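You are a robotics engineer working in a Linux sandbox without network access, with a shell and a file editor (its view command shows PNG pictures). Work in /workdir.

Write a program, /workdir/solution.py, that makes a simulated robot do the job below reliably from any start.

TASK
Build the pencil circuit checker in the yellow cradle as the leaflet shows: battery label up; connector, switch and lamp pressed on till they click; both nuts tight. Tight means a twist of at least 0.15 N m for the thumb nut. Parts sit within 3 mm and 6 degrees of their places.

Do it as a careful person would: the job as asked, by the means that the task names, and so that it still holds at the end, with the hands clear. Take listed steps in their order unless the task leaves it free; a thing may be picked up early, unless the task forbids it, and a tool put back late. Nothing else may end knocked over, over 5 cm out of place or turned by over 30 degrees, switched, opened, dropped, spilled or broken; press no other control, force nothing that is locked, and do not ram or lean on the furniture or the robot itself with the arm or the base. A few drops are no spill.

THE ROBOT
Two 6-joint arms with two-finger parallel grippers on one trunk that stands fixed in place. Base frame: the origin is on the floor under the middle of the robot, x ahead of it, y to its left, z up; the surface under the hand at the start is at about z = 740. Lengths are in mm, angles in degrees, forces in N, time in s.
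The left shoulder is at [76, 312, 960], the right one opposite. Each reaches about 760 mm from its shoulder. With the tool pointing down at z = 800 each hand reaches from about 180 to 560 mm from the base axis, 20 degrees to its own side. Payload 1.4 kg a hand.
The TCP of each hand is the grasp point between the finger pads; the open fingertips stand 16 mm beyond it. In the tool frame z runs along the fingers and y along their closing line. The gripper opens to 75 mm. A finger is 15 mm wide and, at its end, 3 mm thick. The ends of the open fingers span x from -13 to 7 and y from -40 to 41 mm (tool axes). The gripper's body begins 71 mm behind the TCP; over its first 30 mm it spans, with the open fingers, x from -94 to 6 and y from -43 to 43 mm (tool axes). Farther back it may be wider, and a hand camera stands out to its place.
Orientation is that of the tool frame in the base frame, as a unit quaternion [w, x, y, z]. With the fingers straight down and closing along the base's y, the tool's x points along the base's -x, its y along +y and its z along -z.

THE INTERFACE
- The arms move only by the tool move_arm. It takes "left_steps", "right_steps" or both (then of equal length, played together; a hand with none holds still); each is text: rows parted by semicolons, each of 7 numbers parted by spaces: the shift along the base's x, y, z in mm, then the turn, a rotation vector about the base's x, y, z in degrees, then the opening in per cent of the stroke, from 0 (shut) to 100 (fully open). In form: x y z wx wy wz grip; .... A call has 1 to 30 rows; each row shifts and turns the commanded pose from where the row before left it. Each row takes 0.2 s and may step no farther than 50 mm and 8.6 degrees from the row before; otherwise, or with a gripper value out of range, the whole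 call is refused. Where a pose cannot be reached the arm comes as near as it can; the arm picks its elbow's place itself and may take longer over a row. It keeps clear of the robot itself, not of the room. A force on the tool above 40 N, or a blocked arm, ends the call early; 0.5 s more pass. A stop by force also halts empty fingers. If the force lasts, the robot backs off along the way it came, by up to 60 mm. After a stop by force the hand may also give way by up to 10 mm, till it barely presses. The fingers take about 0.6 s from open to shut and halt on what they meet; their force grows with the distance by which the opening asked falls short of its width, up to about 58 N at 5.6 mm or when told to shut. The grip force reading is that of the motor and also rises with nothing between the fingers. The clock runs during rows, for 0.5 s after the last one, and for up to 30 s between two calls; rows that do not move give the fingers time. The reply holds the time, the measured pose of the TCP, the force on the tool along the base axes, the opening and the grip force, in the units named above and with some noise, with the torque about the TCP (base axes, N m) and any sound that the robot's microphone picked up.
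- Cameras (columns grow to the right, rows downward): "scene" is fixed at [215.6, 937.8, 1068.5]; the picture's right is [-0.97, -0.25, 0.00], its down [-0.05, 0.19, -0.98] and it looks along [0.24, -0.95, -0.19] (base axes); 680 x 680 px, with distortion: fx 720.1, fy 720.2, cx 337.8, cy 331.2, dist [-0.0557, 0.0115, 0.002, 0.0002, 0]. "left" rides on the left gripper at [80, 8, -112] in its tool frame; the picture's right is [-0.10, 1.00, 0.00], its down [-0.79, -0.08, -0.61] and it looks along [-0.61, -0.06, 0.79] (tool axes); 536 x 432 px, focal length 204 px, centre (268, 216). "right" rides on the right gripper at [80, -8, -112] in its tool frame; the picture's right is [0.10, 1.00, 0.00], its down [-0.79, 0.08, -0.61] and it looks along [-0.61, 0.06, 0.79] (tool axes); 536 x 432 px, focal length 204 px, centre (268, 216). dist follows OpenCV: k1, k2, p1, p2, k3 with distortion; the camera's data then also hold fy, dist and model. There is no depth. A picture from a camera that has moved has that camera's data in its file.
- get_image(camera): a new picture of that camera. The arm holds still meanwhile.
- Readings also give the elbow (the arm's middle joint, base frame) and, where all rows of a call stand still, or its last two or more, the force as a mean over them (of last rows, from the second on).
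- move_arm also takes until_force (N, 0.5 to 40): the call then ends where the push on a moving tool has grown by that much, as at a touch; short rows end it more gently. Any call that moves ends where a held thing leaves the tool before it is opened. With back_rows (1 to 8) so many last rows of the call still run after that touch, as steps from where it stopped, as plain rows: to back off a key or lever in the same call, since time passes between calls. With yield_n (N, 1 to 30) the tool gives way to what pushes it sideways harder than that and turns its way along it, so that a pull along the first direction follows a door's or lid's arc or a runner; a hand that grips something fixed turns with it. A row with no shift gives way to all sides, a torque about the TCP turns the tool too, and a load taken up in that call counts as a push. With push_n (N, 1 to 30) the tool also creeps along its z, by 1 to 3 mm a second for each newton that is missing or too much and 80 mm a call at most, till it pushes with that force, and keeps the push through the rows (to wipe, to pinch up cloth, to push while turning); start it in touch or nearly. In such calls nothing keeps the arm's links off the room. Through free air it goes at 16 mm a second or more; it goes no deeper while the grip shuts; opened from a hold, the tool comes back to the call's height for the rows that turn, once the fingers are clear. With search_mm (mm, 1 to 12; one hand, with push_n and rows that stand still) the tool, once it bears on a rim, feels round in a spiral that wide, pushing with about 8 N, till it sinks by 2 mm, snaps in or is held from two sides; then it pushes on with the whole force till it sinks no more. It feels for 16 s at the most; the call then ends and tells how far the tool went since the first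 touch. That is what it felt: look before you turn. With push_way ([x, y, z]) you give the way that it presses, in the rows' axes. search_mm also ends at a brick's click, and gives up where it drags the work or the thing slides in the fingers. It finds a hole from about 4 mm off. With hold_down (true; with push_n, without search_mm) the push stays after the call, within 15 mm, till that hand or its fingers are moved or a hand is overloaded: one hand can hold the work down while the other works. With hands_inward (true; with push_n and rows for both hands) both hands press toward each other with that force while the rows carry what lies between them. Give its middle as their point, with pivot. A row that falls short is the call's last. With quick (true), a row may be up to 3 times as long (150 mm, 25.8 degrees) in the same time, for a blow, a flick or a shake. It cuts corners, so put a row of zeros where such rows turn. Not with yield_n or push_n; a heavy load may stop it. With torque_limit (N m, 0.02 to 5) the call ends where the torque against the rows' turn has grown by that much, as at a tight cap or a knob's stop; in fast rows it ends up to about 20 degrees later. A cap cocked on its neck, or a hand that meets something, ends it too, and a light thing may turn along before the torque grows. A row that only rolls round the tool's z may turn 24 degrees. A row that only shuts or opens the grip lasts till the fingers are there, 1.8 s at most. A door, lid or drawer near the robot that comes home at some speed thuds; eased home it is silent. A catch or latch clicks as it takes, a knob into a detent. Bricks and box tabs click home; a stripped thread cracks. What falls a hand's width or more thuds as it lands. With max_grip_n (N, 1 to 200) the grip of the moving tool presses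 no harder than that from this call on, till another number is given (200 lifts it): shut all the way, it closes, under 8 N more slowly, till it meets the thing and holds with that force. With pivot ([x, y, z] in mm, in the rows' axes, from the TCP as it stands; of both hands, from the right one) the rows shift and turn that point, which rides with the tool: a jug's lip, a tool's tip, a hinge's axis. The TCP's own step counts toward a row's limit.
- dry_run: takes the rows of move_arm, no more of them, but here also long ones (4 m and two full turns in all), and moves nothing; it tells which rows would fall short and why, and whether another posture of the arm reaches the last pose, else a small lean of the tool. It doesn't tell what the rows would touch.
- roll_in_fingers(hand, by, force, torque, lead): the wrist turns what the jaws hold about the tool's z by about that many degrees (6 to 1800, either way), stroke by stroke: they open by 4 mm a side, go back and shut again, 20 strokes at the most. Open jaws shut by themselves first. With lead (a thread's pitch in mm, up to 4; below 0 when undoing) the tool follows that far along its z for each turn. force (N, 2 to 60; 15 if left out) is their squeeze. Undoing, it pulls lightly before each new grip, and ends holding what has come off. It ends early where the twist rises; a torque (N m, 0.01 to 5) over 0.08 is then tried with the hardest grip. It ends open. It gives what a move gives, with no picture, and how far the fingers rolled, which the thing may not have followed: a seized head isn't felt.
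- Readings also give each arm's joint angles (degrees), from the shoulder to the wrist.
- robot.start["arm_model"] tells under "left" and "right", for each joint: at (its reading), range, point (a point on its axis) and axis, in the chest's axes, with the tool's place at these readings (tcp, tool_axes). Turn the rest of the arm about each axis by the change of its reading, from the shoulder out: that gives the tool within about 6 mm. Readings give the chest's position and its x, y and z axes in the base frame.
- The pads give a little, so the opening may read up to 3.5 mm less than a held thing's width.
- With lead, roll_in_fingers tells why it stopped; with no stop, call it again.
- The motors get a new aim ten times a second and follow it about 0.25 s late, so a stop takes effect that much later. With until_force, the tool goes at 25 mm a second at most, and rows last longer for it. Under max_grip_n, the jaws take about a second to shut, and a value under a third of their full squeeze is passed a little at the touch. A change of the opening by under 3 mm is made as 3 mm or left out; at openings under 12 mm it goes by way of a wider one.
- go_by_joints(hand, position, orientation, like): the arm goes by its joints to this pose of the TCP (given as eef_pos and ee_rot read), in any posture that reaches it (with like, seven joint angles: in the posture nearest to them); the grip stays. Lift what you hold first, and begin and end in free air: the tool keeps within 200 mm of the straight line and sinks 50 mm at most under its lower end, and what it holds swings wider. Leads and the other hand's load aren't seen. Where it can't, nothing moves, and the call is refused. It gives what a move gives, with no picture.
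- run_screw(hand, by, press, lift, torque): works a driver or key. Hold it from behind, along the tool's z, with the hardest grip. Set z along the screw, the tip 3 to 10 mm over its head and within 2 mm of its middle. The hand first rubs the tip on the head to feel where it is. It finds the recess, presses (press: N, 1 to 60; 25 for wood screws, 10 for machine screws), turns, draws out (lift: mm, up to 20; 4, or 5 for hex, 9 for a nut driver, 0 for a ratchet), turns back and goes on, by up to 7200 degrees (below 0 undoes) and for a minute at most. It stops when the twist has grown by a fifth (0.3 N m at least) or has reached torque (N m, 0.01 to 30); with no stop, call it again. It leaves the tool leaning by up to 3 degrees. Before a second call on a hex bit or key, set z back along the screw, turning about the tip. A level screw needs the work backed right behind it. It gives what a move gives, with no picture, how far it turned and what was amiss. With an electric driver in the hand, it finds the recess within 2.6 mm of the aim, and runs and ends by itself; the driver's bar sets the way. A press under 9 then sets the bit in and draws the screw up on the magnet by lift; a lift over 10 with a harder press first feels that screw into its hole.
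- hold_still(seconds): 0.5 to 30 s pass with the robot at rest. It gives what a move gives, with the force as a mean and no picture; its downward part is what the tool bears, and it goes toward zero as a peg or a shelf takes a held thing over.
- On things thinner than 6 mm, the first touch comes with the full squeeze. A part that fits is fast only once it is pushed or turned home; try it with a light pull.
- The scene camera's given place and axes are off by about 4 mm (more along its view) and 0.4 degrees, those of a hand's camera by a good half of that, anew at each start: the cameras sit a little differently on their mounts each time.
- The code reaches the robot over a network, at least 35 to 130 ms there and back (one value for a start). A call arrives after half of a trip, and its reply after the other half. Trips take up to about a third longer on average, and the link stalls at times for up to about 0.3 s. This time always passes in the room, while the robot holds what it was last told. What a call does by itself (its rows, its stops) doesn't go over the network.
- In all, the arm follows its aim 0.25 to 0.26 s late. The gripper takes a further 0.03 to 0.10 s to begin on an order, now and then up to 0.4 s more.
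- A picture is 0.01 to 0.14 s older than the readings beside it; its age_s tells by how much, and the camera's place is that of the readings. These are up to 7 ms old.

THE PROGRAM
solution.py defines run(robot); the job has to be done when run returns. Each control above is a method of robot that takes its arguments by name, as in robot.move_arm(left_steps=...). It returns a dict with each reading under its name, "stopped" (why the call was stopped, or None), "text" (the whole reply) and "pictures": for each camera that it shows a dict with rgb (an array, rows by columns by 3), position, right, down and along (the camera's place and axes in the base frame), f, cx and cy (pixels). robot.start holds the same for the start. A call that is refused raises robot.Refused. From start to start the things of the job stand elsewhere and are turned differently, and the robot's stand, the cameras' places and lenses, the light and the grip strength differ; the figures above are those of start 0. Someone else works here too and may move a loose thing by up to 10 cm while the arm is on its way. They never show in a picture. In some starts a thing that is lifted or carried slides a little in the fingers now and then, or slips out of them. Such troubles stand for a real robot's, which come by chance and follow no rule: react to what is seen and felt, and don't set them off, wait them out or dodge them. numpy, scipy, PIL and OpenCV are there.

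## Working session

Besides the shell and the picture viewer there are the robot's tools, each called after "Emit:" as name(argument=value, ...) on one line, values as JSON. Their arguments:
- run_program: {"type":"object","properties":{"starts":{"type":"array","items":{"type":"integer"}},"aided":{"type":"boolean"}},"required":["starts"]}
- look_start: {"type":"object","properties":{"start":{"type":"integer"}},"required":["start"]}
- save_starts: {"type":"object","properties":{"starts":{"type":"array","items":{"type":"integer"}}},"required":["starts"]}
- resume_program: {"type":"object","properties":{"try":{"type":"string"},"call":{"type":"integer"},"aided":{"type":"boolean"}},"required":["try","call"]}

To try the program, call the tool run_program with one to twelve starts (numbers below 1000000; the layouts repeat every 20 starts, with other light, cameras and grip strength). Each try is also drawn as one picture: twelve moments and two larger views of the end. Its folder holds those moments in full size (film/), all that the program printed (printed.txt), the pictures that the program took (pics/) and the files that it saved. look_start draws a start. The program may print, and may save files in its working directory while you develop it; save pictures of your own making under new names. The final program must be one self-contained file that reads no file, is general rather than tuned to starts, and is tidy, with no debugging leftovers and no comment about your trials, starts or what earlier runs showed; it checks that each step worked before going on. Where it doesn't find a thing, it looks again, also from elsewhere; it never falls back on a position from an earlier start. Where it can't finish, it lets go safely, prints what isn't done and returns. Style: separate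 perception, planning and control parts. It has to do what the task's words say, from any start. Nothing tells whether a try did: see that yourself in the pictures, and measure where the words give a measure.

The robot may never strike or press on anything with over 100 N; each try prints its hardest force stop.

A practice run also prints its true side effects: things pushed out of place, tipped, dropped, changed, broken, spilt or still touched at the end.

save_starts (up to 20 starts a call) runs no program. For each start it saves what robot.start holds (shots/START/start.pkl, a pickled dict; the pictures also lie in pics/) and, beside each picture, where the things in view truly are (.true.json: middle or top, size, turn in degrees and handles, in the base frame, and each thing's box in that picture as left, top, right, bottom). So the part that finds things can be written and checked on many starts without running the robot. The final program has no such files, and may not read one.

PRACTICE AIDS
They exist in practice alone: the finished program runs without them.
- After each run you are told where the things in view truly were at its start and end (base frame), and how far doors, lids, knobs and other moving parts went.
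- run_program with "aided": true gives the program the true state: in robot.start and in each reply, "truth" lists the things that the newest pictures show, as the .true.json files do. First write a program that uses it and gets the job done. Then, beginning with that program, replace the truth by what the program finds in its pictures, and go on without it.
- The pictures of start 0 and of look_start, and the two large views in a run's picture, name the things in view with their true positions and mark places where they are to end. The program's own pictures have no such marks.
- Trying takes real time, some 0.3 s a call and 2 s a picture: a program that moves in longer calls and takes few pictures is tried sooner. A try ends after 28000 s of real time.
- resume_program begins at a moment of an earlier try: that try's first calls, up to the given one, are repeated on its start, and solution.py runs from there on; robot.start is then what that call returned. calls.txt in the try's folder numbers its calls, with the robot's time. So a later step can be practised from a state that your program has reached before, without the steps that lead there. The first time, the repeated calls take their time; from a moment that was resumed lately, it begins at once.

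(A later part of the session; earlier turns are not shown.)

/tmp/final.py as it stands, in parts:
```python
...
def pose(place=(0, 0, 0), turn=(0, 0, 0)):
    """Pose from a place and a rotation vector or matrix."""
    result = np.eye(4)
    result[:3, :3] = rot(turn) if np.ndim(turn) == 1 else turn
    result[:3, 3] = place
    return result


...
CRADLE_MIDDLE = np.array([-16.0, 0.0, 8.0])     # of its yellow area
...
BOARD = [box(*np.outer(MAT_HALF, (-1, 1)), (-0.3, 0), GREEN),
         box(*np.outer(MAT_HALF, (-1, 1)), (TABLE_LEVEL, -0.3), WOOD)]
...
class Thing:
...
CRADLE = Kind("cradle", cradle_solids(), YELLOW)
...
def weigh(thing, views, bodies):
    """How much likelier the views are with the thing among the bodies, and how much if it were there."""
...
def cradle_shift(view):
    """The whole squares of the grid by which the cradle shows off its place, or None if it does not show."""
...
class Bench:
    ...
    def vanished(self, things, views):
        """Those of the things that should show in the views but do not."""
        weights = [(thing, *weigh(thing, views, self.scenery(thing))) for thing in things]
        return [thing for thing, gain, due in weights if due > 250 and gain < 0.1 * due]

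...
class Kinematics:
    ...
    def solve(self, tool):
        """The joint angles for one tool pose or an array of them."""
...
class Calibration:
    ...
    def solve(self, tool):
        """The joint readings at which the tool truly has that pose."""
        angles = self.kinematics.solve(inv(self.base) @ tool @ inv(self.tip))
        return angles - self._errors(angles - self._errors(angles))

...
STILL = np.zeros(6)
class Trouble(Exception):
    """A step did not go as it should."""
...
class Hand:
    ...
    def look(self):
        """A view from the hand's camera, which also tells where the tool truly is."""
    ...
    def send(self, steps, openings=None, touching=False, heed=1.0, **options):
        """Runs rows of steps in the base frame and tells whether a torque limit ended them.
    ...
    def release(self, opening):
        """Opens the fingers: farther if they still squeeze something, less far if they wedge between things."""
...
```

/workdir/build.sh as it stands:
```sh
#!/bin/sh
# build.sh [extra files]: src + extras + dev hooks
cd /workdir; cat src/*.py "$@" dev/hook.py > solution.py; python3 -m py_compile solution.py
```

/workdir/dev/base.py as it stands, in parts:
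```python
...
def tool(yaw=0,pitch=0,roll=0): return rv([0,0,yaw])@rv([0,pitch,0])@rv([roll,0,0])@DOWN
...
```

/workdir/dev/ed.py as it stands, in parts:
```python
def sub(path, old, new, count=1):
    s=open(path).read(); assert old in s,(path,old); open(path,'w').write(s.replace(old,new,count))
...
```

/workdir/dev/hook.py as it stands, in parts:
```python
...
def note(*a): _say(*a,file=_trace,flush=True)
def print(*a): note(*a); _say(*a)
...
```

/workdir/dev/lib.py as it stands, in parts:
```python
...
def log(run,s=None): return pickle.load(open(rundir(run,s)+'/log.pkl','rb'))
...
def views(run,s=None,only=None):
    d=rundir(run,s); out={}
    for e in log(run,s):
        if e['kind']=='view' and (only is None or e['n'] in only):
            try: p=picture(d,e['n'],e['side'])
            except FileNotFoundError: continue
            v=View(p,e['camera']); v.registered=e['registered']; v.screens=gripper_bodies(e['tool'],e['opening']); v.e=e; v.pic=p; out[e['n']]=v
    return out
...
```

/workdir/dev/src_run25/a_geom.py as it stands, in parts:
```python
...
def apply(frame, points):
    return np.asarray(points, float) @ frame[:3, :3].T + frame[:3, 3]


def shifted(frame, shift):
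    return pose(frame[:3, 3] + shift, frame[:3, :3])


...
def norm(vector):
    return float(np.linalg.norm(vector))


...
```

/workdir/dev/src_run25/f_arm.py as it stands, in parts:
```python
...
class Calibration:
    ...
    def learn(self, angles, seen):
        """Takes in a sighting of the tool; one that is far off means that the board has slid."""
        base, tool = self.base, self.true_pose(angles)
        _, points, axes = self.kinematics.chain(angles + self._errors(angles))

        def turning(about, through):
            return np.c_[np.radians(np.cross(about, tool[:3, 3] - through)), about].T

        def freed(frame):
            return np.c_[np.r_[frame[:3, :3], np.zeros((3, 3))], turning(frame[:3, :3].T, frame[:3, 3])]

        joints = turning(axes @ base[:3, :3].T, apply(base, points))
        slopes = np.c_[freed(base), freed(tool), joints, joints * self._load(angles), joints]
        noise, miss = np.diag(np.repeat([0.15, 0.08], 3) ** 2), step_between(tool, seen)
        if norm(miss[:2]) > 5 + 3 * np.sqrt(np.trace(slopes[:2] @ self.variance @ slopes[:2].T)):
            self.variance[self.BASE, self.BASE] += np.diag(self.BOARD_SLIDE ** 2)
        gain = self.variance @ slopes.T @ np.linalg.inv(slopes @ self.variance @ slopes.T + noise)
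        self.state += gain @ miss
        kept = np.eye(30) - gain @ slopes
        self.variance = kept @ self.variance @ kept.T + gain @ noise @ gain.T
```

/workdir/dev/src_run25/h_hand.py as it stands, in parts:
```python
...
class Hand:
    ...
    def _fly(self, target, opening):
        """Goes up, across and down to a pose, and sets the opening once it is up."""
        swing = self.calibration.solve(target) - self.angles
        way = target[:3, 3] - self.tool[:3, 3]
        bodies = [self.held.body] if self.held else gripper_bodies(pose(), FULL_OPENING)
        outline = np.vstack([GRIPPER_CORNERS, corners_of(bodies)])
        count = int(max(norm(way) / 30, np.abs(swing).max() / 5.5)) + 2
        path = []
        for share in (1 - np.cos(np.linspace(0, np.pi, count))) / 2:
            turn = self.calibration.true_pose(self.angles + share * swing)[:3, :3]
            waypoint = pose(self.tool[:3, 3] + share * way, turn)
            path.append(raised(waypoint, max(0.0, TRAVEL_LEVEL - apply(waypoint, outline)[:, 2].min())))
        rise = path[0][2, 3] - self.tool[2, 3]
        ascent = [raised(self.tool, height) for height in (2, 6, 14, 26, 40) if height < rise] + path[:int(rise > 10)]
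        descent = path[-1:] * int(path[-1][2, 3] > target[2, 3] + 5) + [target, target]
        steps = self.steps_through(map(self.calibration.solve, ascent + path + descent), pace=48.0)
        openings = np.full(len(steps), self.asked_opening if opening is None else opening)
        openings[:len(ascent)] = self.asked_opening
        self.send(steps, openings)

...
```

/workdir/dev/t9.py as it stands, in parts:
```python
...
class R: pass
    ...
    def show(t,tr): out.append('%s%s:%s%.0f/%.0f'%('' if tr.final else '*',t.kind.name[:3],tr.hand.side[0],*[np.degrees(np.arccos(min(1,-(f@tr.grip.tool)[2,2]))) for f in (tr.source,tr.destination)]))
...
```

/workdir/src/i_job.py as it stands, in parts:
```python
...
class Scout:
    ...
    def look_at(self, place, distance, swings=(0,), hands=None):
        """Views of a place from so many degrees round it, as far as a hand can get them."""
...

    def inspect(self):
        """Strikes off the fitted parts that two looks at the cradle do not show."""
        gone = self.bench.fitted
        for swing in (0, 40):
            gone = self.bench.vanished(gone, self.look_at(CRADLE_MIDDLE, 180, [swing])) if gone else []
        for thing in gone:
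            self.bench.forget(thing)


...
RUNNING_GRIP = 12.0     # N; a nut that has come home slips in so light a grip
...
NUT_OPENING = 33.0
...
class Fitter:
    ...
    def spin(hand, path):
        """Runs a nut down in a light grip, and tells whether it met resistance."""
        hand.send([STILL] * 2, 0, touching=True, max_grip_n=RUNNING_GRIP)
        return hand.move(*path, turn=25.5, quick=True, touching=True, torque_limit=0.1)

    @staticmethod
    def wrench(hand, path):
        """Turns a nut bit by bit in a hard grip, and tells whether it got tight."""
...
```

```bash
cd /workdir; cat src/e_world.py; sed -n 140,279p src/e_find.py
```

```text
class Bench:
    """What is known to be where.

    doubtful: loose things that want a closer look.
    examined, mirages: things that such a look did and did not bear out.
    misfit: a part that lies in its place but has to be put there anew.
    """

    def __init__(self):
        self.base = pose()
        self.cradle = Thing(CRADLE, pose())
        self.loose, self.fitted, self.rests = [], [], []
        self.doubtful, self.examined, self.mirages = set(), set(), []
        self.last_seen, self.misfit = {}, None

    def things(self, without=None):
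        return [thing.body for thing in self.loose + self.fitted + self.rests if thing is not without]

    def scenery(self, without=None):
        """What a camera may see."""
        return [self.cradle.body, (JIG + BOARD, pose()), (TABLE + TORSO, self.base)] + self.things(without)

    def obstacles(self, without=None):
        """What stands above the mat."""
        return [self.cradle.body, (JIG + KEEP_OUT, pose()), (TORSO, self.base)] + self.things(without)

    def missing(self):
        """The kinds of which a part has not been found."""
        known = [thing.kind for thing in self.loose + self.fitted]
        return [kind for kind, count in KIT.items() if known.count(kind) < count]

    def forget(self, thing):
        (self.loose if thing in self.loose else self.fitted).remove(thing)
        self.last_seen[thing.kind] = thing.place

    def reject(self, part):
        self.forget(part)
        self.misfit = Thing(part.kind, part.frame)
        self.loose.append(self.misfit)

    def distrust(self, thing):
        """Asks for a closer look at a thing or, if it has had one, takes it for a mirage."""
        if thing in self.examined:
            self.forget(thing)
            self.mirages.append(thing)
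        else:
            self.doubtful.add(thing)

    def vanished(self, things, views):
        """Those of the things that should show in the views but do not."""
        weights = [(thing, *weigh(thing, views, self.scenery(thing))) for thing in things]
        note('   weights', *['%s %.2f/%.0f' % (thing.kind.name[:3], gain / (due + 1), due) for thing, gain, due in weights])  #D
        return [thing for thing, gain, due in weights if due > 250 and gain < 0.1 * due]

    def belies(self, view, thing):
        """Whether a view casts doubt on how a loose thing lies, or plainly corrects it."""
        bodies = self.scenery(thing)
        fit = rated(thing, [view], bodies)
        best = righted(polished(fit, [view], bodies), [view], bodies)
        one, other = fit.thing, best.thing
        if thing.kind.angle_between(one.frame, other.frame) < 16 and norm(one.place - other.place) < 2.5:
            return False
        if thing.kind is PENCIL or (thing in self.examined and best.score > 1.5 * fit.score):
            thing.frame = other.frame
        elif thing not in self.examined:
            self.doubtful.add(thing)
        return thing in self.doubtful or thing.frame is other.frame

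    def suspect(self, thing):
        """Whether a thing may be the dark beyond the table's edge, or shows where one was wrongly seen before."""
        off_board = np.any(np.abs(thing.place[:2]) > MAT_HALF - 6)
        if thing.kind.telltale == BLACK and off_board and apply(inv(self.base), thing.place)[0] < TABLE_EDGE + 5:
            return True
        near = max(15, thing.kind.radius / 2)
        return any(other.kind is thing.kind and norm(other.place - thing.place) < near for other in self.mirages)

    def hang_up(self, plug, views):
        """Measures a plug anew if it stands in a rest, where its pins do not reach the mat."""
        rests = [rest for rest in self.rests if rest.kind is PLUG_REST and norm((rest.place - plug.place)[:2]) < 9]
        if rests and plug.frame[2, 2] > 0.99:
            underside = apply(plug.frame, plug.kind.solids[0].corners)[:, 2].min()
            plug.frame = raised(plug.frame, PLUG_REST_LEVEL - underside)
            plug.frame = refine(plug, best_views(plug, views, 3), self.scenery(plug))[0].frame
            note('   hung up', plug.place)  #D

    def discover(self, views, least_merit, leaning=False, hints=()):
        """Drops the loose parts that the views show to be gone, and adds the missing ones that they show."""
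        for thing in self.vanished(self.loose, views):
            self.forget(thing)
        rests = [] if self.rests else [PENCIL_REST, PLUG_REST]
        found = find_things(views, self.missing() + rests, self.scenery(), leaning, hints)
        for merit, thing in sorted(found, key=lambda entry: self.suspect(entry[1])):
            thing.kind in rests or note('   found', thing.kind.name, '%.2f' % merit, thing.place, thing.frame[2, :3], '%.0f' % yaw_of(thing.frame))  #D
            if merit < (SURE_MERIT if self.suspect(thing) else least_merit):
                continue
            if thing.kind in rests and support_level(thing.place) == 0:
                self.rests.append(thing)
            if thing.kind in self.missing():
                self.loose.append(thing)
                if thing.kind in PLUGS:
                    self.hang_up(thing, views)
                if merit < SURE_MERIT:
                    self.doubtful.add(thing)

        sheen = (kind.telltale == BLACK) & (view.colours == GREY) & np.isin(expected, (GREEN, YELLOW))
        mask = np.uint8(((view.colours == kind.telltale) | sheen) & ~known & ~view.covered)
        mask = cv2.morphologyEx(mask, cv2.MORPH_OPEN, np.ones((3, 3))) > 0
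        for pixels in patches(view, mask, kind.radius):
            backdrop = view.eye[2] + view.rays(pixels)[:, 2] * np.minimum(behind[pixels[:, 1], pixels[:, 0]], 2000)
            ledge = round(np.quantile(backdrop, 0.8)) if leaning else 0
            tried = [slide(Thing(kind, frame)) for frame in lying_poses(kind, view, pixels, ledge)]
            tried.sort(key=lambda guess: -guess[0])
            if tried and tried[0][0] > 60:
                likely = (thing for gain, thing in tried if gain > 0.8 * tried[0][0])
                guesses.append((tried[0][0], list(assorted(likely, 8))[:18]))
    return guesses


def best_views(thing, views, most):
    """The nearest of the views in which the gripper leaves most of the thing to be seen."""
    def worth(view):
        pixels = view.project(apply(thing.frame, thing.kind.solids[0].points[::5]))
        column, row = pixels[view.inside(pixels)].astype(int).T
        return (np.sum(~view.covered[row, column]) / len(pixels)) ** 2 / norm(thing.place - view.eye)

    return sorted(filter(worth, views), key=worth)[-most:]


def refine(thing, views, bodies, freedom=SLIDING, **options):
    """The thing fitted to the edges in the views, and the share of its edges that they bear out."""
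    sights = [(view, view.screens + bodies) for view in views]
    frame, support = fit_edges(sights, thing.kind.solids, thing.frame, freedom, **options)
    return Thing(thing.kind, frame), support


def twist_in_jaws(kind):
    """The degrees by which a thing may seem askew between the dark fingers, where a dark one's edges mislead."""
    return 0.3 if kind.telltale == BLACK else 3.0


def refine_held(thing, view, bodies, axes):
    """A thing fitted as it may have slid and turned between fingers with these axes."""
    freedom, twist = np.zeros((6, 5)), twist_in_jaws(thing.kind)
    freedom[:3, 0], freedom[:3, 1], freedom[3:, 2:] = (0, 0, 2), 0.5 * axes[:, 1], axes * (twist / 6, 2, twist / 3)
    seen, support = refine(thing, [view], bodies, freedom)
    others = [refine(Thing(thing.kind, raised(thing.frame, height)), [view], bodies, freedom)
              for height in (3, -3) if support < 0.45]
    return max([(seen, support + 0.15)] + others, key=lambda fit: fit[1])[0]


def lengthwise(thing, views, bodies):
    """A pencil slid along itself to where it fits best, as its edges hardly tell that; any other thing as it is."""
    if thing.kind is not PENCIL:
        return thing
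    tried = [Thing(PENCIL, thing.frame @ pose((shift, 0, 0))) for shift in (0, -4, 4, -8, 8, -12, 12, -17, 17)]
    return max(tried, key=lambda pencil: weigh(pencil, views, bodies)[0])


@functools.cache
def pencil_end(length, sharp):
    """The outer piece of a pencil that ends so far from its middle."""
    profile = [(length - 16, 4.05), (length, 0.4)] if sharp else [(length, 4.05)]
    return Kind("pencil's end", [turned([(45, 4.05)] + profile, WOOD, axis=0, sides=6)], WOOD)


def sharpness(frame, views, bodies):
    """How much better a point than a blunt end fits the front of a pencil in that pose."""
    def weight(lengths, sharp):
        return max(weigh(Thing(pencil_end(length, sharp), frame), views, bodies)[0] for length in lengths)

    return weight(range(76, 103, 2), True) - weight(range(70, 97, 2), False)


def flush(pencil, view, bodies):
    """A pencil slid a little along itself, till its blunt end is where the view shows it."""
    def weight(shift):
        end = Thing(pencil_end(86 - shift, False), pencil.frame @ END_FOR_END)
        return weigh(end, [view], bodies)[0] - 5 * abs(shift)

    return Thing(PENCIL, pencil.frame @ pose((max(np.arange(-4, 4.5, 0.5), key=weight), 0, 0)))


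def rated(thing, views, bodies, leaning=False):
    """The fit of a thing to the views, level or leaning."""
    if leaning:
        thing, support = refine(thing, views, bodies, TUMBLING, reaches=(7, 6, 5, 4, 3, 2, 1.5))
        support -= LEANING_DOUBT
    else:
        thing, support = refine(lengthwise(thing, views, bodies), views, bodies)
    gain, due = weigh(thing, views, bodies)
    return Fit(gain * (0.25 + support), gain / (due + 100), support, thing)


def polished(fit, views, bodies):
    """The best fit near one, as its edges may have caught on the wrong ones."""
    for _ in range(2):
        if fit.support > 0.52 or fit.colouring < 0.4 or fit.thing.kind is PENCIL:
            break
        others = [rated(Thing(fit.thing.kind, moved(fit.thing.frame, jolt)), views, bodies) for jolt in JOLTS]
        best = max(others, key=lambda other: other.score)
        if best.score < 1.03 * fit.score:
            break
        fit = best
    return fit


def righted(fit, views, bodies):
    """The fit as it is, or turned end for end if it is of a pencil that shows its point at the back."""
    front, back = fit.thing.frame, fit.thing.frame @ END_FOR_END
    fit.thing.kind is PENCIL and note('   sharpness', round(sharpness(front, views, bodies) - sharpness(back, views, bodies)), round(yaw_of(front)))  #D
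    if fit.thing.kind is PENCIL and sharpness(back, views, bodies) > sharpness(front, views, bodies) + 40:
        return rated(Thing(PENCIL, back), views, bodies)
    return fit


def find_things(views, kinds, bodies, leaning=False, hints=()):
    """The things of these kinds that the views show beside the bodies, with their merit, best first.

    leaning: whether to reckon with things that lie askew on others.
    hints: things that may be there.
    """
    guesses = [guess for view in views for guess in guess_things(view, kinds, bodies, leaning)]
    guesses = [[hint] for hint in hints] + [things for _, things in sorted(guesses, key=lambda guess: -guess[0])]
    found = []
    while guesses:
        leader = guesses[0][0]
        known, sights = bodies + [thing.body for _, thing in found], best_views(leader, views, 3)
        gain, due = weigh(leader, sights, known)
        if gain < (-0.2 if leaning else 0.2) * due + 30:
            del guesses[0]
            continue
        rivals = [thing for things in guesses for thing in things
                  if thing.kind.telltale == leader.kind.telltale and norm(things[0].place - leader.place) < 24]
        guesses = [things for things in guesses if things[0] not in rivals]
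        rivals.sort(key=lambda thing: (thing not in hints, -weigh(thing, sights, known)[0]))
        fits = [rated(thing, sights, known) for thing in list(assorted(rivals, 4))[:8]]
        fits.sort(key=lambda fit: -fit.score)
        fits[0] = polished(fits[0], sights, known)
        fits += [rated(fit.thing, sights, known, leaning) for fit in fits[:5] if leaning]
        _, colouring, support, thing = righted(max(fits, key=lambda fit: fit.score), sights, known)
        astray = np.clip((np.abs(thing.place[:2]) - MAT_HALF).max() / 150, 0, 0.3)
        if colouring > (0.4 if leaning else 0.5) and support > 0.2:
            found.append((min(colouring, 1.0) + support - astray, thing))
    return sorted(found, key=lambda entry: -entry[0])
```

```bash
cd /workdir; cat src/g_plan.py
```

```text
# ======================================================================================
# Planning: which hand takes a part, how, and where to
# ======================================================================================

Grip = collections.namedtuple("Grip", "tool width cost")    # tool: the tool's pose in the part's frame
Transfer = collections.namedtuple("Transfer", "hand grip opening source destination final")

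GAPS = (13.0, 9.0, 5.0)     # by which the open fingers may be wider than a part
PAD_GIVE = 1.0
REGRIP_COST = 25.0
LIGHT_PUSH, FIRM_PUSH = 5.0, 27.5
SIGHTLINE = np.array([-0.3, 0, 0.954])      # from a hand's camera past its fingers, in the tool's frame
PENCIL_ROOM = [box((55, 122), (-34, 34), (0, 30), WOOD, spacing=3)]


class Step:
    """A part's place on its seat, which is the cradle or a part in it, and its way there.

    entry: how far above its place the part is free of the cradle.
    rest: where, from its place, it gets to without a push or a turn.
    push: the most newtons with which it is pushed from there.
    fast: whether the part has clicked home or been screwed tight.
    """

    def __init__(self, name, kind, seat, place, yaw, entry, rest=(0, 0, 0), push=0.0):
        self.name, self.part, self.seat, self.place = name, Thing(kind, pose()), seat, pose(place, (0, 0, yaw))
        self.entry, self.rest, self.push, self.fast = entry, np.array(rest, float), push, False

    @property
    def goal(self):
        return self.seat.frame @ self.place

    def admits(self, frame):
        """Whether a part in that pose is in its place, or on its way there from where it comes to rest."""
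        kind, goal = self.part.kind, self.goal
        miss = step_between(goal, kind.nearest_twin(frame, goal))
        off = miss[:3] - np.clip(miss[:3], 0, self.rest * (kind is not PENCIL))
        askew = miss[3:] * (kind is not PENCIL, 1, kind is not NUT)
        return norm(off[:2]) < 2.5 and abs(off[2]) < 2.5 and norm(askew) < 6

    def ways(self):
        """For each way round in which the part may go in, poses that it passes, last one first."""
        start = shifted(self.goal, self.rest)
        if self.part.kind is NUT:
            return [[start @ pose(turn=(0, 0, yaw))] for yaw in range(0, 90, 15)]
        return [[self.goal, start]]


def leaflet(cradle):
    """The steps in their order.  The connector's place is where it touches the battery's terminals."""
    near, far = STUDS_X
    battery = Step("battery", BATTERY, cradle, (-2.6, 0, 13.7), 0, 9)
    return [battery,
            Step("connector", CONNECTOR, battery.part, (32.2, 0, 0.4), 0, 16, (2.8, 0, 0), LIGHT_PUSH),
            Step("right pencil", PENCIL, cradle, (29.6, -NOTCH_Y, 19), 0, 6.5, (2.4, 0, 0), LIGHT_PUSH),
            Step("left pencil", PENCIL, cradle, (29.6, NOTCH_Y, 19), 0, 6.5, (2.4, 0, 0), LIGHT_PUSH),
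            Step("far clamp bar", BAR, cradle, (far, 0, 27), 90, 19.5),
            Step("near clamp bar", BAR, cradle, (near, 0, 27), 90, 19.5),
            Step("near thumb nut", NUT, cradle, (near, 0, 40.3), 0, 10.7, (0, 0, 7)),
            Step("far thumb nut", NUT, cradle, (far, 0, 40.3), 0, 10.7, (0, 0, 7)),
            Step("switch", SWITCH, cradle, (SOCKET_X, 15, 20.3), 90, 8, (0, 0, 7), FIRM_PUSH),
            Step("lamp", LAMP, cradle, (SOCKET_X, -15, 20.3), 90, 8, (0, 0, 7), FIRM_PUSH)]


def likeliest_shift(place, snags):
    """How far beside its place, as that is seen, to lower a thing that has caught at these spots."""
    shifts = np.array([(x, y, 0) for x in range(-10, 11) for y in range(-10, 11)]) / 5
    odds = np.exp(-np.linalg.norm(shifts, axis=1) ** 1.5)
    for snag in snags:
        odds *= 1 - 0.7 * np.exp(-np.sum((place + shifts - snag)[:, :2] ** 2, axis=1) / 0.7)
    return shifts[odds.argmax()]


@functools.cache
def grips_for(kind):
    grips = []
    for axis, sign, handle in itertools.product(kind.jaws, (1, -1), kind.handles):
        if axis == 0 and handle:
            continue
        jaw, extent = np.eye(3)[axis], kind.corners[:, axis]
        middle = jaw * (extent.min() + extent.max()) / 2 + (handle, 0, 0)
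        for angle, depth in itertools.product(np.arange(0, 360, 7.5), (3, 1.5, 0, -2)):
            along = rot(jaw * angle) @ np.roll(jaw, 1)
            turn = np.c_[np.cross(sign * jaw, along), sign * jaw, along]
            grips.append(Grip(pose(middle + (depth - FINGER_TIP) * along, turn), np.ptp(extent),
                              0.45 * (3 - depth) ** 2 + 0.1 * abs(handle)))
    return grips


def bounds_of(bodies):
    pieces = [(solid, frame) for solids, frame in bodies for solid in solids]
    corners = [apply(frame, solid.corners) for solid, frame in pieces]
    return pieces, np.array([points.min(0) for points in corners]), np.array([points.max(0) for points in corners])


class Obstacles:
    def __init__(self, bodies):
        self.pieces, self.lows, self.highs = bounds_of(bodies)

    def clearance(self, bodies, enough):
        """The least distance of the bodies from the obstacles, up to what is enough."""
        pieces, lows, highs = bounds_of(bodies)
        gaps = np.maximum(lows[:, None] - self.highs, self.lows - highs[:, None]).max(2)
        for i, j in np.argwhere(gaps < enough):
            if gaps[i, j] < enough and enough > 0:
                (solid, frame), (other, other_frame) = pieces[i], self.pieces[j]
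                between = inv(other_frame) @ frame
                gap = min(other.distance(apply(between, solid.points)).min(),
                          solid.distance(apply(inv(between), other.points)).min())
                enough = min(enough, max(gap, gaps[i, j]))
        return enough

    def gripper_clearance(self, tool, opening):
        """The room that the fingertips have; the rest of the gripper counts as 4 mm larger."""
        *fingers, palm = gripper_bodies(tool, opening)
        room = self.clearance([(solids[2:], frame) for solids, frame in fingers] + [palm, (CAMERA_BODY, tool)], 9) - 4
        return self.clearance([(solids[:2], frame) for solids, frame in fingers], room)

    def crowding(self, frames, grip, gap):
        """A cost for how close a grip comes to the obstacles at these poses, and when opened at the first."""
        room = self.gripper_clearance(frames[0] @ grip.tool, grip.width + gap)
        for frame in frames:
            if room > 0.2:
                room = min(room, self.gripper_clearance(frame @ grip.tool, grip.width - PAD_GIVE))
        return 16 / (room + 1) - 16 / 6 if room > 0.2 else np.inf


class Planner:
    def __init__(self, hands, bench):
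        self.hands, self.bench = hands, bench

    def awkwardness(self, tools, floors):
        """For each hand, how awkward it is to have the tool at these poses; inf where it cannot be."""
        costs = np.full((len(self.hands), *tools.shape[:-2]), np.inf, np.float32)
        free = tools[..., 2, 2] < -0.55
        margins = 1.2 + 0.06 * np.linalg.norm(GRIPPER_CORNERS[:, ::2] - (0, FINGER_TIP), axis=1) - 0.36
        lowest = (tools[free][:, 2, :3] @ GRIPPER_CORNERS.T - margins).min(1) + tools[free][:, 2, 3]
        free[free] = lowest > np.broadcast_to(floors, free.shape)[free]
        tools = tools[free]
        lifted = pose((0, 0, 45)) @ tools
        lean = np.degrees(np.arccos(np.minimum(-tools[:, 2, 2], 1)))
        for hand, cost in zip(self.hands, costs):
            spare = np.minimum(hand.spare(tools), hand.spare(lifted))
            away = np.linalg.norm(tools[:, :2, 3] - hand.shoulder[:2], axis=1)
            strain = 40 / np.maximum(spare, 1) + lean / 10 + (lean / 18) ** 2 + away / 150
            cost[free] = np.where(spare > 3, strain, np.inf)
        return costs

    def holds(self, kind, frames):
        """The awkwardness of each hand's each grip on a part at each of these poses: [pose, hand, grip]."""
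        tools = np.array([grip.tool for grip in grips_for(kind)])
        return np.array([self.awkwardness(frame @ tools, support_level(frame[:3, 3])) for frame in frames])

    def misgiving(self, hand, tool, place):
        """A cost for a pose that is close to the robot's body, or hides a place behind it, or has failed before."""
        eye, place = apply(inv(self.bench.base), [(tool @ hand.mount)[:3, 3], place])
        sightline = np.min([solid.distance(np.linspace(eye, place, 12)) for solid in TORSO], axis=0)
        failures = sum(norm(np.delete(step_between(tool, failed), 2)) < 20 for failed in hand.failures)
        return 20 * (sightline.min() < 12) + max(0.0, 65 - sightline[0]) / 2 + 12 * failures

    def choose(self, thing, ways, costs, final):
        """The best transfer that touches nothing, given the costs of the ways of putting the thing down."""
        grips, sources = grips_for(thing.kind), [thing.frame @ twin for twin in thing.kind.twins]
        picks = self.holds(thing.kind, sources) + [grip.cost for grip in grips]
        beside_board = [(BOARD, pose())] if support_level(thing.place) < 0 else []
        obstacles = Obstacles(self.bench.obstacles(thing) + beside_board)

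        @functools.cache
        def taking(source, grip):
            return min((obstacles.crowding([sources[source]], grips[grip], gap) + (GAPS[0] - gap) / 2, gap)
                       for gap in GAPS)

        @functools.cache
        def putting(way, grip):
            return obstacles.crowding(ways[way], grips[grip], GAPS[-1] - 2)

        options = [(picks[source, side, grip] + costs[way, side, grip], source, way, side, grip)
                   for source, side, grip in np.argwhere(np.isfinite(picks + costs.min(0)))
                   for way in np.argsort(costs[:, side, grip])[:12]]
        best, least = None, np.inf
        for cost, source, way, side, index in sorted(options):
            if cost >= least - 0.2:
                break
            hand, grip, ends = self.hands[side], grips[index], (sources[source], ways[way][0])
            extra, gap = taking(source, index)
            if cost + extra < least:
                cost += putting(way, index) + sum(self.misgiving(hand, end @ grip.tool, end[:3, 3]) for end in ends)
            if cost + extra < least - 0.2:
                best, least = Transfer(hand, grip, grip.width + gap, *ends, final), cost + extra
        note('  plan', thing.kind.name, final, '%.1f' % least, best and (best.hand.side, 'open %.0f/%.0f' % (best.opening, best.grip.width), best.grip.tool[:3, 3], 'pick z,x', (best.source @ best.grip.tool)[:3, 2], (best.source @ best.grip.tool)[:3, 0], 'put', best.destination[:3, 3], best.destination[2, :3], (best.destination @ best.grip.tool)[:3, 2], (best.destination @ best.grip.tool)[:3, 0]))  #D
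        return best

    def goal_costs(self, step):
        """The awkwardness of each grip at its worst over the step's movement."""
        return np.array([self.holds(step.part.kind, way).max(0) for way in step.ways()])

    def straight_in(self, thing, step):
        return self.choose(thing, step.ways(), self.goal_costs(step), True)

    def free_places(self, thing):
        """A few open places on the mat: near the thing, and where both hands reach."""
        places = np.array(list(itertools.product(range(-130, 111, 20), range(-290, 291, 20))), float)
        _, lows, highs = bounds_of(self.bench.obstacles(thing) + [(PENCIL_ROOM, self.bench.cradle.frame)])
        outside = np.maximum(lows[:, :2] - places[:, None], places[:, None] - highs[:, :2]).clip(0)
        room = np.minimum(np.linalg.norm(outside, axis=2).min(1), (MAT_HALF - np.abs(places)).min(1) + 15)
        reaches = np.array([np.linalg.norm(places - hand.shoulder[:2], axis=1) for hand in self.hands])
        merit = np.minimum(room - min(thing.kind.radius, 40), 45) - 0.1 * abs(reaches.min(0) - 380)
        near, shared = 0.04 * np.linalg.norm(places - thing.place[:2], axis=1), 0.25 * reaches.max(0).clip(480)
        for drawback in (near, shared, near, shared):
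            place = places[(merit - drawback).argmax()]
            merit[np.linalg.norm(places - place, axis=1) < 70] = -np.inf
            yield place

    def stations(self, thing):
        """Poses in which the thing could be laid down, each with the poses from which it would settle there."""
        kind, stations = thing.kind, []
        leans = [rot(angle * way) for way in np.eye(3) for angle in (-22.5, -15, 15, 22.5)]
        is_plug = kind in PLUGS
        for place, turn in itertools.product(self.free_places(thing), kind.lies):
            if not (is_plug and turn[2, 2] > 0.9):
                turns = [turn] + [turn @ lean for lean in leans if not is_plug and (turn @ lean)[2] @ turn[2] < 0.99]
                stations.append([kind.resting(place, leaning, 0.0) for leaning in turns])
        for rest in self.bench.rests:
            if is_plug and rest.kind is PLUG_REST:
                slot = raised(rest.frame, PLUG_REST_LEVEL)
                frames = [slot @ pose(turn=lean) @ pose((0, 0, 12)) for lean in [np.eye(3)] + leans[:8]]
                stations.append([raised(frame, PLUG_REST_LEVEL - apply(frame, kind.solids[0].corners)[:, 2].min())
                                 for frame in frames])
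        others = Obstacles([body for body in self.bench.obstacles(thing) if body[0] is not PLUG_REST.solids])
        return [frames for frames in stations if others.clearance([(kind.solids[:1], frames[0])], 5) >= 5]

    def by_way_of_mat(self, thing, step):
        """A transfer to where the thing can be taken anew, in as few stages as may be."""
        kind, stations = thing.kind, self.stations(thing)
        picks = np.array([self.holds(kind, [frames[0] @ twin for twin in kind.twins]).min(0) for frames in stations])
        picks += [grip.cost for grip in grips_for(kind)]
        destinations = [frame for frames in stations for frame in frames]
        station = np.repeat(np.arange(len(stations)), [len(frames) for frames in stations])
        leans = np.array([kind.angle_between(frame, frames[0]) for frames in stations for frame in frames])
        puts = self.holds(kind, destinations) + np.float32(leans[:, None, None] / 3)
        onward, goals, obstacles = self.goal_costs(step), step.ways(), Obstacles(self.bench.obstacles(thing))
        for way, side, index in np.argwhere(np.isfinite(onward)):
            goal, grip = goals[way][0], grips_for(kind)[index]
            onward[way, side, index] += (obstacles.crowding(goals[way], grip, GAPS[-1] - 2)
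                                         + self.misgiving(self.hands[side], goal @ grip.tool, goal[:3, 3]))
        onward = onward.min(0)
        for _ in range(3):
            costs = puts + (picks + onward).min((1, 2))[station, None, None] + REGRIP_COST
            onward = np.minimum(onward, costs.min(0))
        return self.choose(thing, [[frame] for frame in destinations], costs, False)

    def refuge(self, hand):
        """A pose in which a hand can lay down what it holds, or None."""
        thing = Thing(hand.held.kind, hand.load)
        grip, obstacles = Grip(inv(hand.held.frame), hand.opening + PAD_GIVE, 0), Obstacles(self.bench.obstacles())
        frames = np.array([station[0] @ twin for station in self.stations(thing) for twin in thing.kind.twins])
        costs = self.awkwardness(frames.reshape(-1, 4, 4) @ grip.tool, 0.0)[self.hands.index(hand)]
        for frame in frames[np.argsort(costs)[:np.isfinite(costs).sum()]]:
            if obstacles.crowding([frame], grip, GAPS[-1]) + self.misgiving(hand, frame @ grip.tool, frame[:3, 3]) < 8:
                return frame
        return None

    @staticmethod
    def lookout(hand, back, height):
        """A pose so far before and above the cradle, or as near to that as the hand easily gets."""
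        ahead = max(CRADLE_MIDDLE[0] - back, hand.calibration.base[0, 3] + 290)
        tool = pointing_down((ahead, 0, height), -hand.shoulder[1] / 15, 5)
        homeward = unit((hand.shoulder - tool[:3, 3]) * (1, 1, 0))
        nearer = (shifted(tool, distance * homeward) for distance in range(0, 200, 10))
        return next((other for other in nearer if hand.spare(other) > 5), tool)

    def vantage(self, place, distance, swing=0, hands=None):
        """A hand and a pose from which it sees a place beside its fingers, from that far or farther, or None."""
        obstacles, options = Obstacles(self.bench.obstacles()), []
        for hand, turn, pitch in itertools.product(hands or self.hands, range(-90, 91, 15), range(-20, 41, 10)):
            outward = place - hand.shoulder
            tool = pointing_down((0, 0, 0), np.degrees(np.arctan2(outward[1], outward[0])) / 2 + turn, pitch)
            cost = abs(turn - swing) + abs(pitch - 10) + norm(outward[:2]) / 4 + 30 * hand.parked
            for farther in (0, 20, 50):
                tool = shifted(tool, place - apply(tool, hand.mount[:3, 3] + (distance + farther) * SIGHTLINE))
                if hand.spare(tool) > 4 and tool[2, 3] > 60:
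                    options.append((cost + farther, hand, tool))
        for _, hand, tool in sorted(options, key=lambda option: option[0]):
            bodies = gripper_bodies(tool, FULL_OPENING) + [(CAMERA_BODY, tool)]
            if obstacles.clearance(bodies, 15) >= 15 and self.misgiving(hand, tool, place) < 2:
                return hand, tool
        return None

    def release_opening(self, hand):
        """The widest of a few openings at which a hand's fingers touch nothing."""
        obstacles = Obstacles(self.bench.obstacles())
        roomy = (gap for gap in GAPS if obstacles.gripper_clearance(hand.tool, hand.opening + gap) > 1)
        return hand.opening + next(roomy, GAPS[-1])

    def pinch(self, place):
        """A hand and its pose for closing along the cradle with the fingertips at a place, or None."""
        options = []
        for hand, yaw, pitch in itertools.product(self.hands, (90, -90), range(-30, 31, 5)):
            tool = raised(pointing_down(place, yaw, pitch) @ pose((0, 0, -FINGER_TIP)), abs(pitch) / 10)
            spare = min(hand.spare(tool), hand.spare(raised(tool, 45)))
            if spare > 3:
                cost = abs(pitch) / 2 + 40 / spare + 3 * hand.parked + self.misgiving(hand, tool, place)
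                options.append((cost, hand, tool))
        return min(options, key=lambda option: option[0])[1:] if options else None

    def strokes(self, nut):
        """The hand, its first pose about a nut and the angle of the longest easy clockwise stroke, or None."""
        obstacles = Obstacles(self.bench.obstacles(nut))
        yaws, options = np.arange(200, -201, -5), []
        for pitch in range(0, 46, 5):
            grips = np.array([pointing_down((0, 0, 0), yaw, pitch) for yaw in yaws])
            grips = grips @ pose((0, 0, 3 - pitch / 20 - FINGER_TIP))
            tools = pose(nut.place) @ grips
            clear = np.array([obstacles.gripper_clearance(tool, 32) > 1.5 for tool in tools])
            for hand in self.hands:
                good = clear & (hand.spare(tools) > 4) & (hand.spare(pose((0, 0, 25)) @ tools) > 2)
                good[good] = [self.misgiving(hand, tool, nut.place) < 8 for tool in tools[good]]
                for first, end in np.flatnonzero(np.diff(np.r_[False, good, False])).reshape(-1, 2):
                    excess = max(0, end - first - 19) // 2 if pitch else 0
                    sweep = yaws[first + excess] - yaws[end - excess - 1]
                    options += [(sweep - 0.6 * pitch, hand, grips[first + excess], sweep)] * int(sweep >= 30)
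        return max(options, key=lambda option: option[0])[1:] if options else None
```

```bash
cd /workdir; export OMP_NUM_THREADS=1; grep -h "max_grip_n': 12" runs/02[257]*/trace.txt | sed 's/.* w //' | awk '{print int($1)}' | sort -n | uniq -c | tr '\n' ';'; echo; cat > dev/t22.py <<'E'
exec(open('/workdir/dev/lib.py').read())
for s in (244,280,282,283,284,287,298):
    L=[e for e in log(27,s) if e['kind']=='view']
    ns=[L[-1]['n']] if s!=287 else [e['n'] for e in L if e['n']>=612][:4]
    for n,v in views(27,s,ns).items():
        t=time.time(); r=cradle_shift(v); g,d=weigh(Thing(CRADLE,pose()),[v],[(BOARD,pose())]); g2,d2=weigh(Thing(CRADLE,pose((50,0,0))),[v],[(BOARD,pose((50,0,0)))])
        print(s,n,r,'%.2f %.2f'%(g/d,g2/d2),'%.1f'%(time.time()-t))
E
python3 dev/t22.py; cat src/c_view.py | sed -n 1,110p
```

```text
     37 0;    184 19;    723 20;     76 21;
244 606 [0. 0. 0.] 0.83 0.47 0.3
280 897 [0. 0. 0.] 0.90 0.59 0.3
282 647 [0. 0. 0.] 0.85 0.56 0.3
283 644 [0. 0. 0.] 0.82 0.45 0.3
284 601 [0. 0. 0.] 0.83 0.46 0.3
287 614 [50.  0.  0.] 0.19 0.69 0.3
287 619 [50.  0.  0.] 0.18 0.68 0.3
287 621 [50.  0.  0.] 0.18 0.68 0.3
287 626 [50.  0.  0.] 0.18 0.68 0.3
298 633 [0. 0. 0.] 0.83 0.50 0.3
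# ======================================================================================
# Perception: pictures and model fitting
# ======================================================================================


class View:
    """A picture with the pose of its camera (x right, y down, z along the view)."""

    def __init__(self, picture, camera=None):
        self.rgb = np.asarray(picture["rgb"], np.float32)
        self.focal = picture["f"]
        self.centre = np.array([picture["cx"], picture["cy"]]) - 0.5
        axes = np.c_[picture["right"], picture["down"], picture["along"]]
        self.told = pose(picture["position"], Rotation.from_matrix(axes).as_matrix())
        self.camera = self.told if camera is None else camera
        self.registered = False
        self.screens = []

    @property
    def eye(self):
        return self.camera[:3, 3]

    def colours(self):
        return classify(balanced(self.rgb))

    def covered(self):
        """The pixels that the gripper hides."""
        mask = np.zeros(self.rgb.shape[:2], np.uint8)
        for solids, frame in self.screens:
            for solid in solids:
                cv2.fillConvexPoly(mask, cv2.convexHull(np.int32(self.project(apply(frame, solid.corners)))), 1)
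        return cv2.dilate(mask, np.ones((7, 7))) > 0

    def project(self, points):
        local = (points - self.eye) @ self.camera[:3, :3]
        return self.centre + self.focal * local[..., :2] / np.maximum(local[..., 2:], 1.0)

    def local_rays(self, pixels):
        return np.c_[(pixels - self.centre) / self.focal, np.ones(len(pixels))]

    def rays(self, pixels):
        return self.local_rays(pixels) @ self.camera[:3, :3].T

    def on_plane(self, pixels, height):
        rays = self.rays(pixels)
        return self.eye + rays * ((height - self.eye[2]) / np.minimum(rays[:, 2:], -1e-3))

    def inside(self, pixels, margin=3):
        size = np.array(self.rgb.shape[1::-1])
        return np.all((pixels >= margin) & (pixels < size - 1 - margin), axis=-1)


def solids_over(view, bodies, pixels):
    """Of bodies given as (solids, pose), the solids that may show at the pixels, with their bounds."""
    first, last = pixels.min(0, initial=10 ** 6), pixels.max(0, initial=-10 ** 6)
    for solids, frame in bodies:
        outlines = view.project(apply(frame, np.vstack([solid.corners for solid in solids])))
        starts = np.cumsum([0] + [len(solid.corners) for solid in solids[:-1]])
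        lows, highs = np.minimum.reduceat(outlines, starts), np.maximum.reduceat(outlines, starts)
        for index in np.flatnonzero(np.all((lows <= last) & (highs >= first), axis=1)):
            yield solids[index], frame, lows[index], highs[index]


def hidden(view, points, bodies, slack=0.4):
    """Which points lie behind one of the bodies."""
    result = np.zeros(len(points), bool)
    rays = points - view.eye
    limit = 1 - slack / np.linalg.norm(rays, axis=1)
    for solid, frame, _, _ in solids_over(view, bodies, view.project(points)):
        result |= solid.entry(apply(inv(frame), view.eye), np.float32(rays @ frame[:3, :3])) < limit
    return result


def paint(view, bodies, columns, rows):
    """The colours and depths that the bodies would show on a grid of pixels."""
    colours = np.full((len(rows), len(columns)), GREY)
    depths = np.full(colours.shape, np.inf, np.float32)
    pixels = np.dstack(np.meshgrid(columns, rows)).reshape(-1, 2)
    rays = np.float32(view.rays(pixels)).reshape(*colours.shape, 3)
    for solid, frame, low, high in solids_over(view, bodies, pixels):
        window = slice(*np.searchsorted(rows, (low[1], high[1]))), slice(*np.searchsorted(columns, (low[0], high[0])))
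        entry = solid.entry(apply(inv(frame), view.eye), rays[window].reshape(-1, 3) @ np.float32(frame[:3, :3]))
        entry = entry.reshape(depths[window].shape)
        colours[window][entry < depths[window]] = solid.colour
        depths[window] = np.minimum(depths[window], entry)
    return colours, depths


def visible_edges(view, solids, frame, screens, creases=True):
    """Points (model frame) on the edges that show, and their normals in the picture."""
    eye = apply(inv(frame), view.eye)
    seen = [solid.edges_seen(eye, creases) for solid in solids]
    points = np.vstack([solid.points[s] for solid, s in zip(solids, seen)])
    ways = np.vstack([solid.ways[s] for solid, s in zip(solids, seen)])
    keep = view.inside(view.project(apply(frame, points)))
    points, ways = points[keep], ways[keep]
    world = apply(frame, points)
    across = unit(np.cross(ways @ frame[:3, :3].T, world - view.eye))
    keep = ~hidden(view, world, [(solids, frame)])
    for side in (-1.2, 1.2):
        keep &= ~hidden(view, world + side * across, screens, slack=4.0)
    points, ways, world = points[keep], ways[keep], world[keep]
    along = unit(view.project(apply(frame, points + ways)) - view.project(world))
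    return points, np.c_[-along[:, 1], along[:, 0]]


def nearest_edges(view, pixels, normals, reach):
    """Offset along each normal to the likeliest colour step, and the strength of that step."""
```

```bash
cd /workdir; cp -r src dev/src_run27; cat > dev/e1.py <<'E'
exec(open('/workdir/dev/ed.py').read())
sub(H,'''        """Goes up, across and down to a pose, and sets the opening once it is up."""
        swing = self.calibration.solve(target) - self.angles
        way = target[:3, 3] - self.tool[:3, 3]
''','''        """Goes up, across and down to a pose, and sets the opening once it is up.

        It is the wrist that goes straight across, so that the arm is never more stretched than at the ends.
        """
        swing, wrist = self.calibration.solve(target) - self.angles, self.kinematics.wrist
        way = apply(target - self.tool, wrist)
''')
sub(H,'''            waypoint = pose(self.tool[:3, 3] + share * way, turn)
''','''            waypoint = pose(apply(self.tool, wrist) + share * way - turn @ wrist, turn)
''')
sub(A,'''        """Takes in a sighting of the tool; one that is far off means that the board has slid."""''','''        """Takes in a sighting of the tool.  Far off sideways, the board has slid; far off in height, it is a fluke."""''')
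sub(A,'''        if norm(miss[:2]) > 5 + 3 * np.sqrt(np.trace(slopes[:2] @ self.variance @ slopes[:2].T)):
''','''        spread = np.sqrt(np.diag(slopes @ self.variance @ slopes.T))
        if abs(miss[2]) > 6 + 3 * spread[2]:
            return
        if norm(miss[:2]) > 5 + 3 * norm(spread[:2]):
''')
sub(J,'''    def inspect(self):
        """Strikes off the fitted parts that two looks at the cradle do not show."""
        gone = self.bench.fitted
        for swing in (0, 40):
            gone = self.bench.vanished(gone, self.look_at(CRADLE_MIDDLE, 180, [swing])) if gone else []
''','''    def look_at_cradle(self, swing):
        """Views of the cradle, which set a hand right that has lost count of the mat's squares."""
        views = self.look_at(CRADLE_MIDDLE, 180, [swing])
        if views and np.any(miscount := cradle_shift(views[0])):
            hand = next(hand for hand in self.hands if not hand.parked)
            hand.calibration.origin = shifted(hand.calibration.origin, -miscount)
            hand.tool = shifted(hand.tool, -miscount)
            note('  RECOUNT', miscount)  #D
            return [hand.look()]
        return views

    def inspect(self):
        """Strikes off the fitted parts that two looks at the cradle do not show."""
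        gone = self.bench.fitted
        for swing in (0, 40):
            gone = self.bench.vanished(gone, self.look_at_cradle(swing)) if gone else []
''')
sub(J,'''        hand.send([STILL] * 2, 0, touching=True, max_grip_n=RUNNING_GRIP)
''','''        hand.send([STILL] * 2, 0, touching=True, max_grip_n=RUNNING_GRIP)
        if hand.opening < NUT_OPENING / 2:
            hand.release(NUT_OPENING)
            raise Trouble("the fingers miss it")
''')
E
python3 dev/e1.py; grep -n "def apply" -A4 src/a_geom.py; python3 -c "import numpy as np; print(np.__version__, np.any(None))"; ./final.sh /tmp/f.py
```

```text
47:def apply(frame, points):
48-    return np.asarray(points, float) @ frame[:3, :3].T + frame[:3, 3]
49-
50-
51-def shifted(frame, shift):
2.3.5 False
2309 lines
undefined []
unused []
unused attr set()
```

```bash
cd /workdir; ./build.sh
```

```text
(no output)
```

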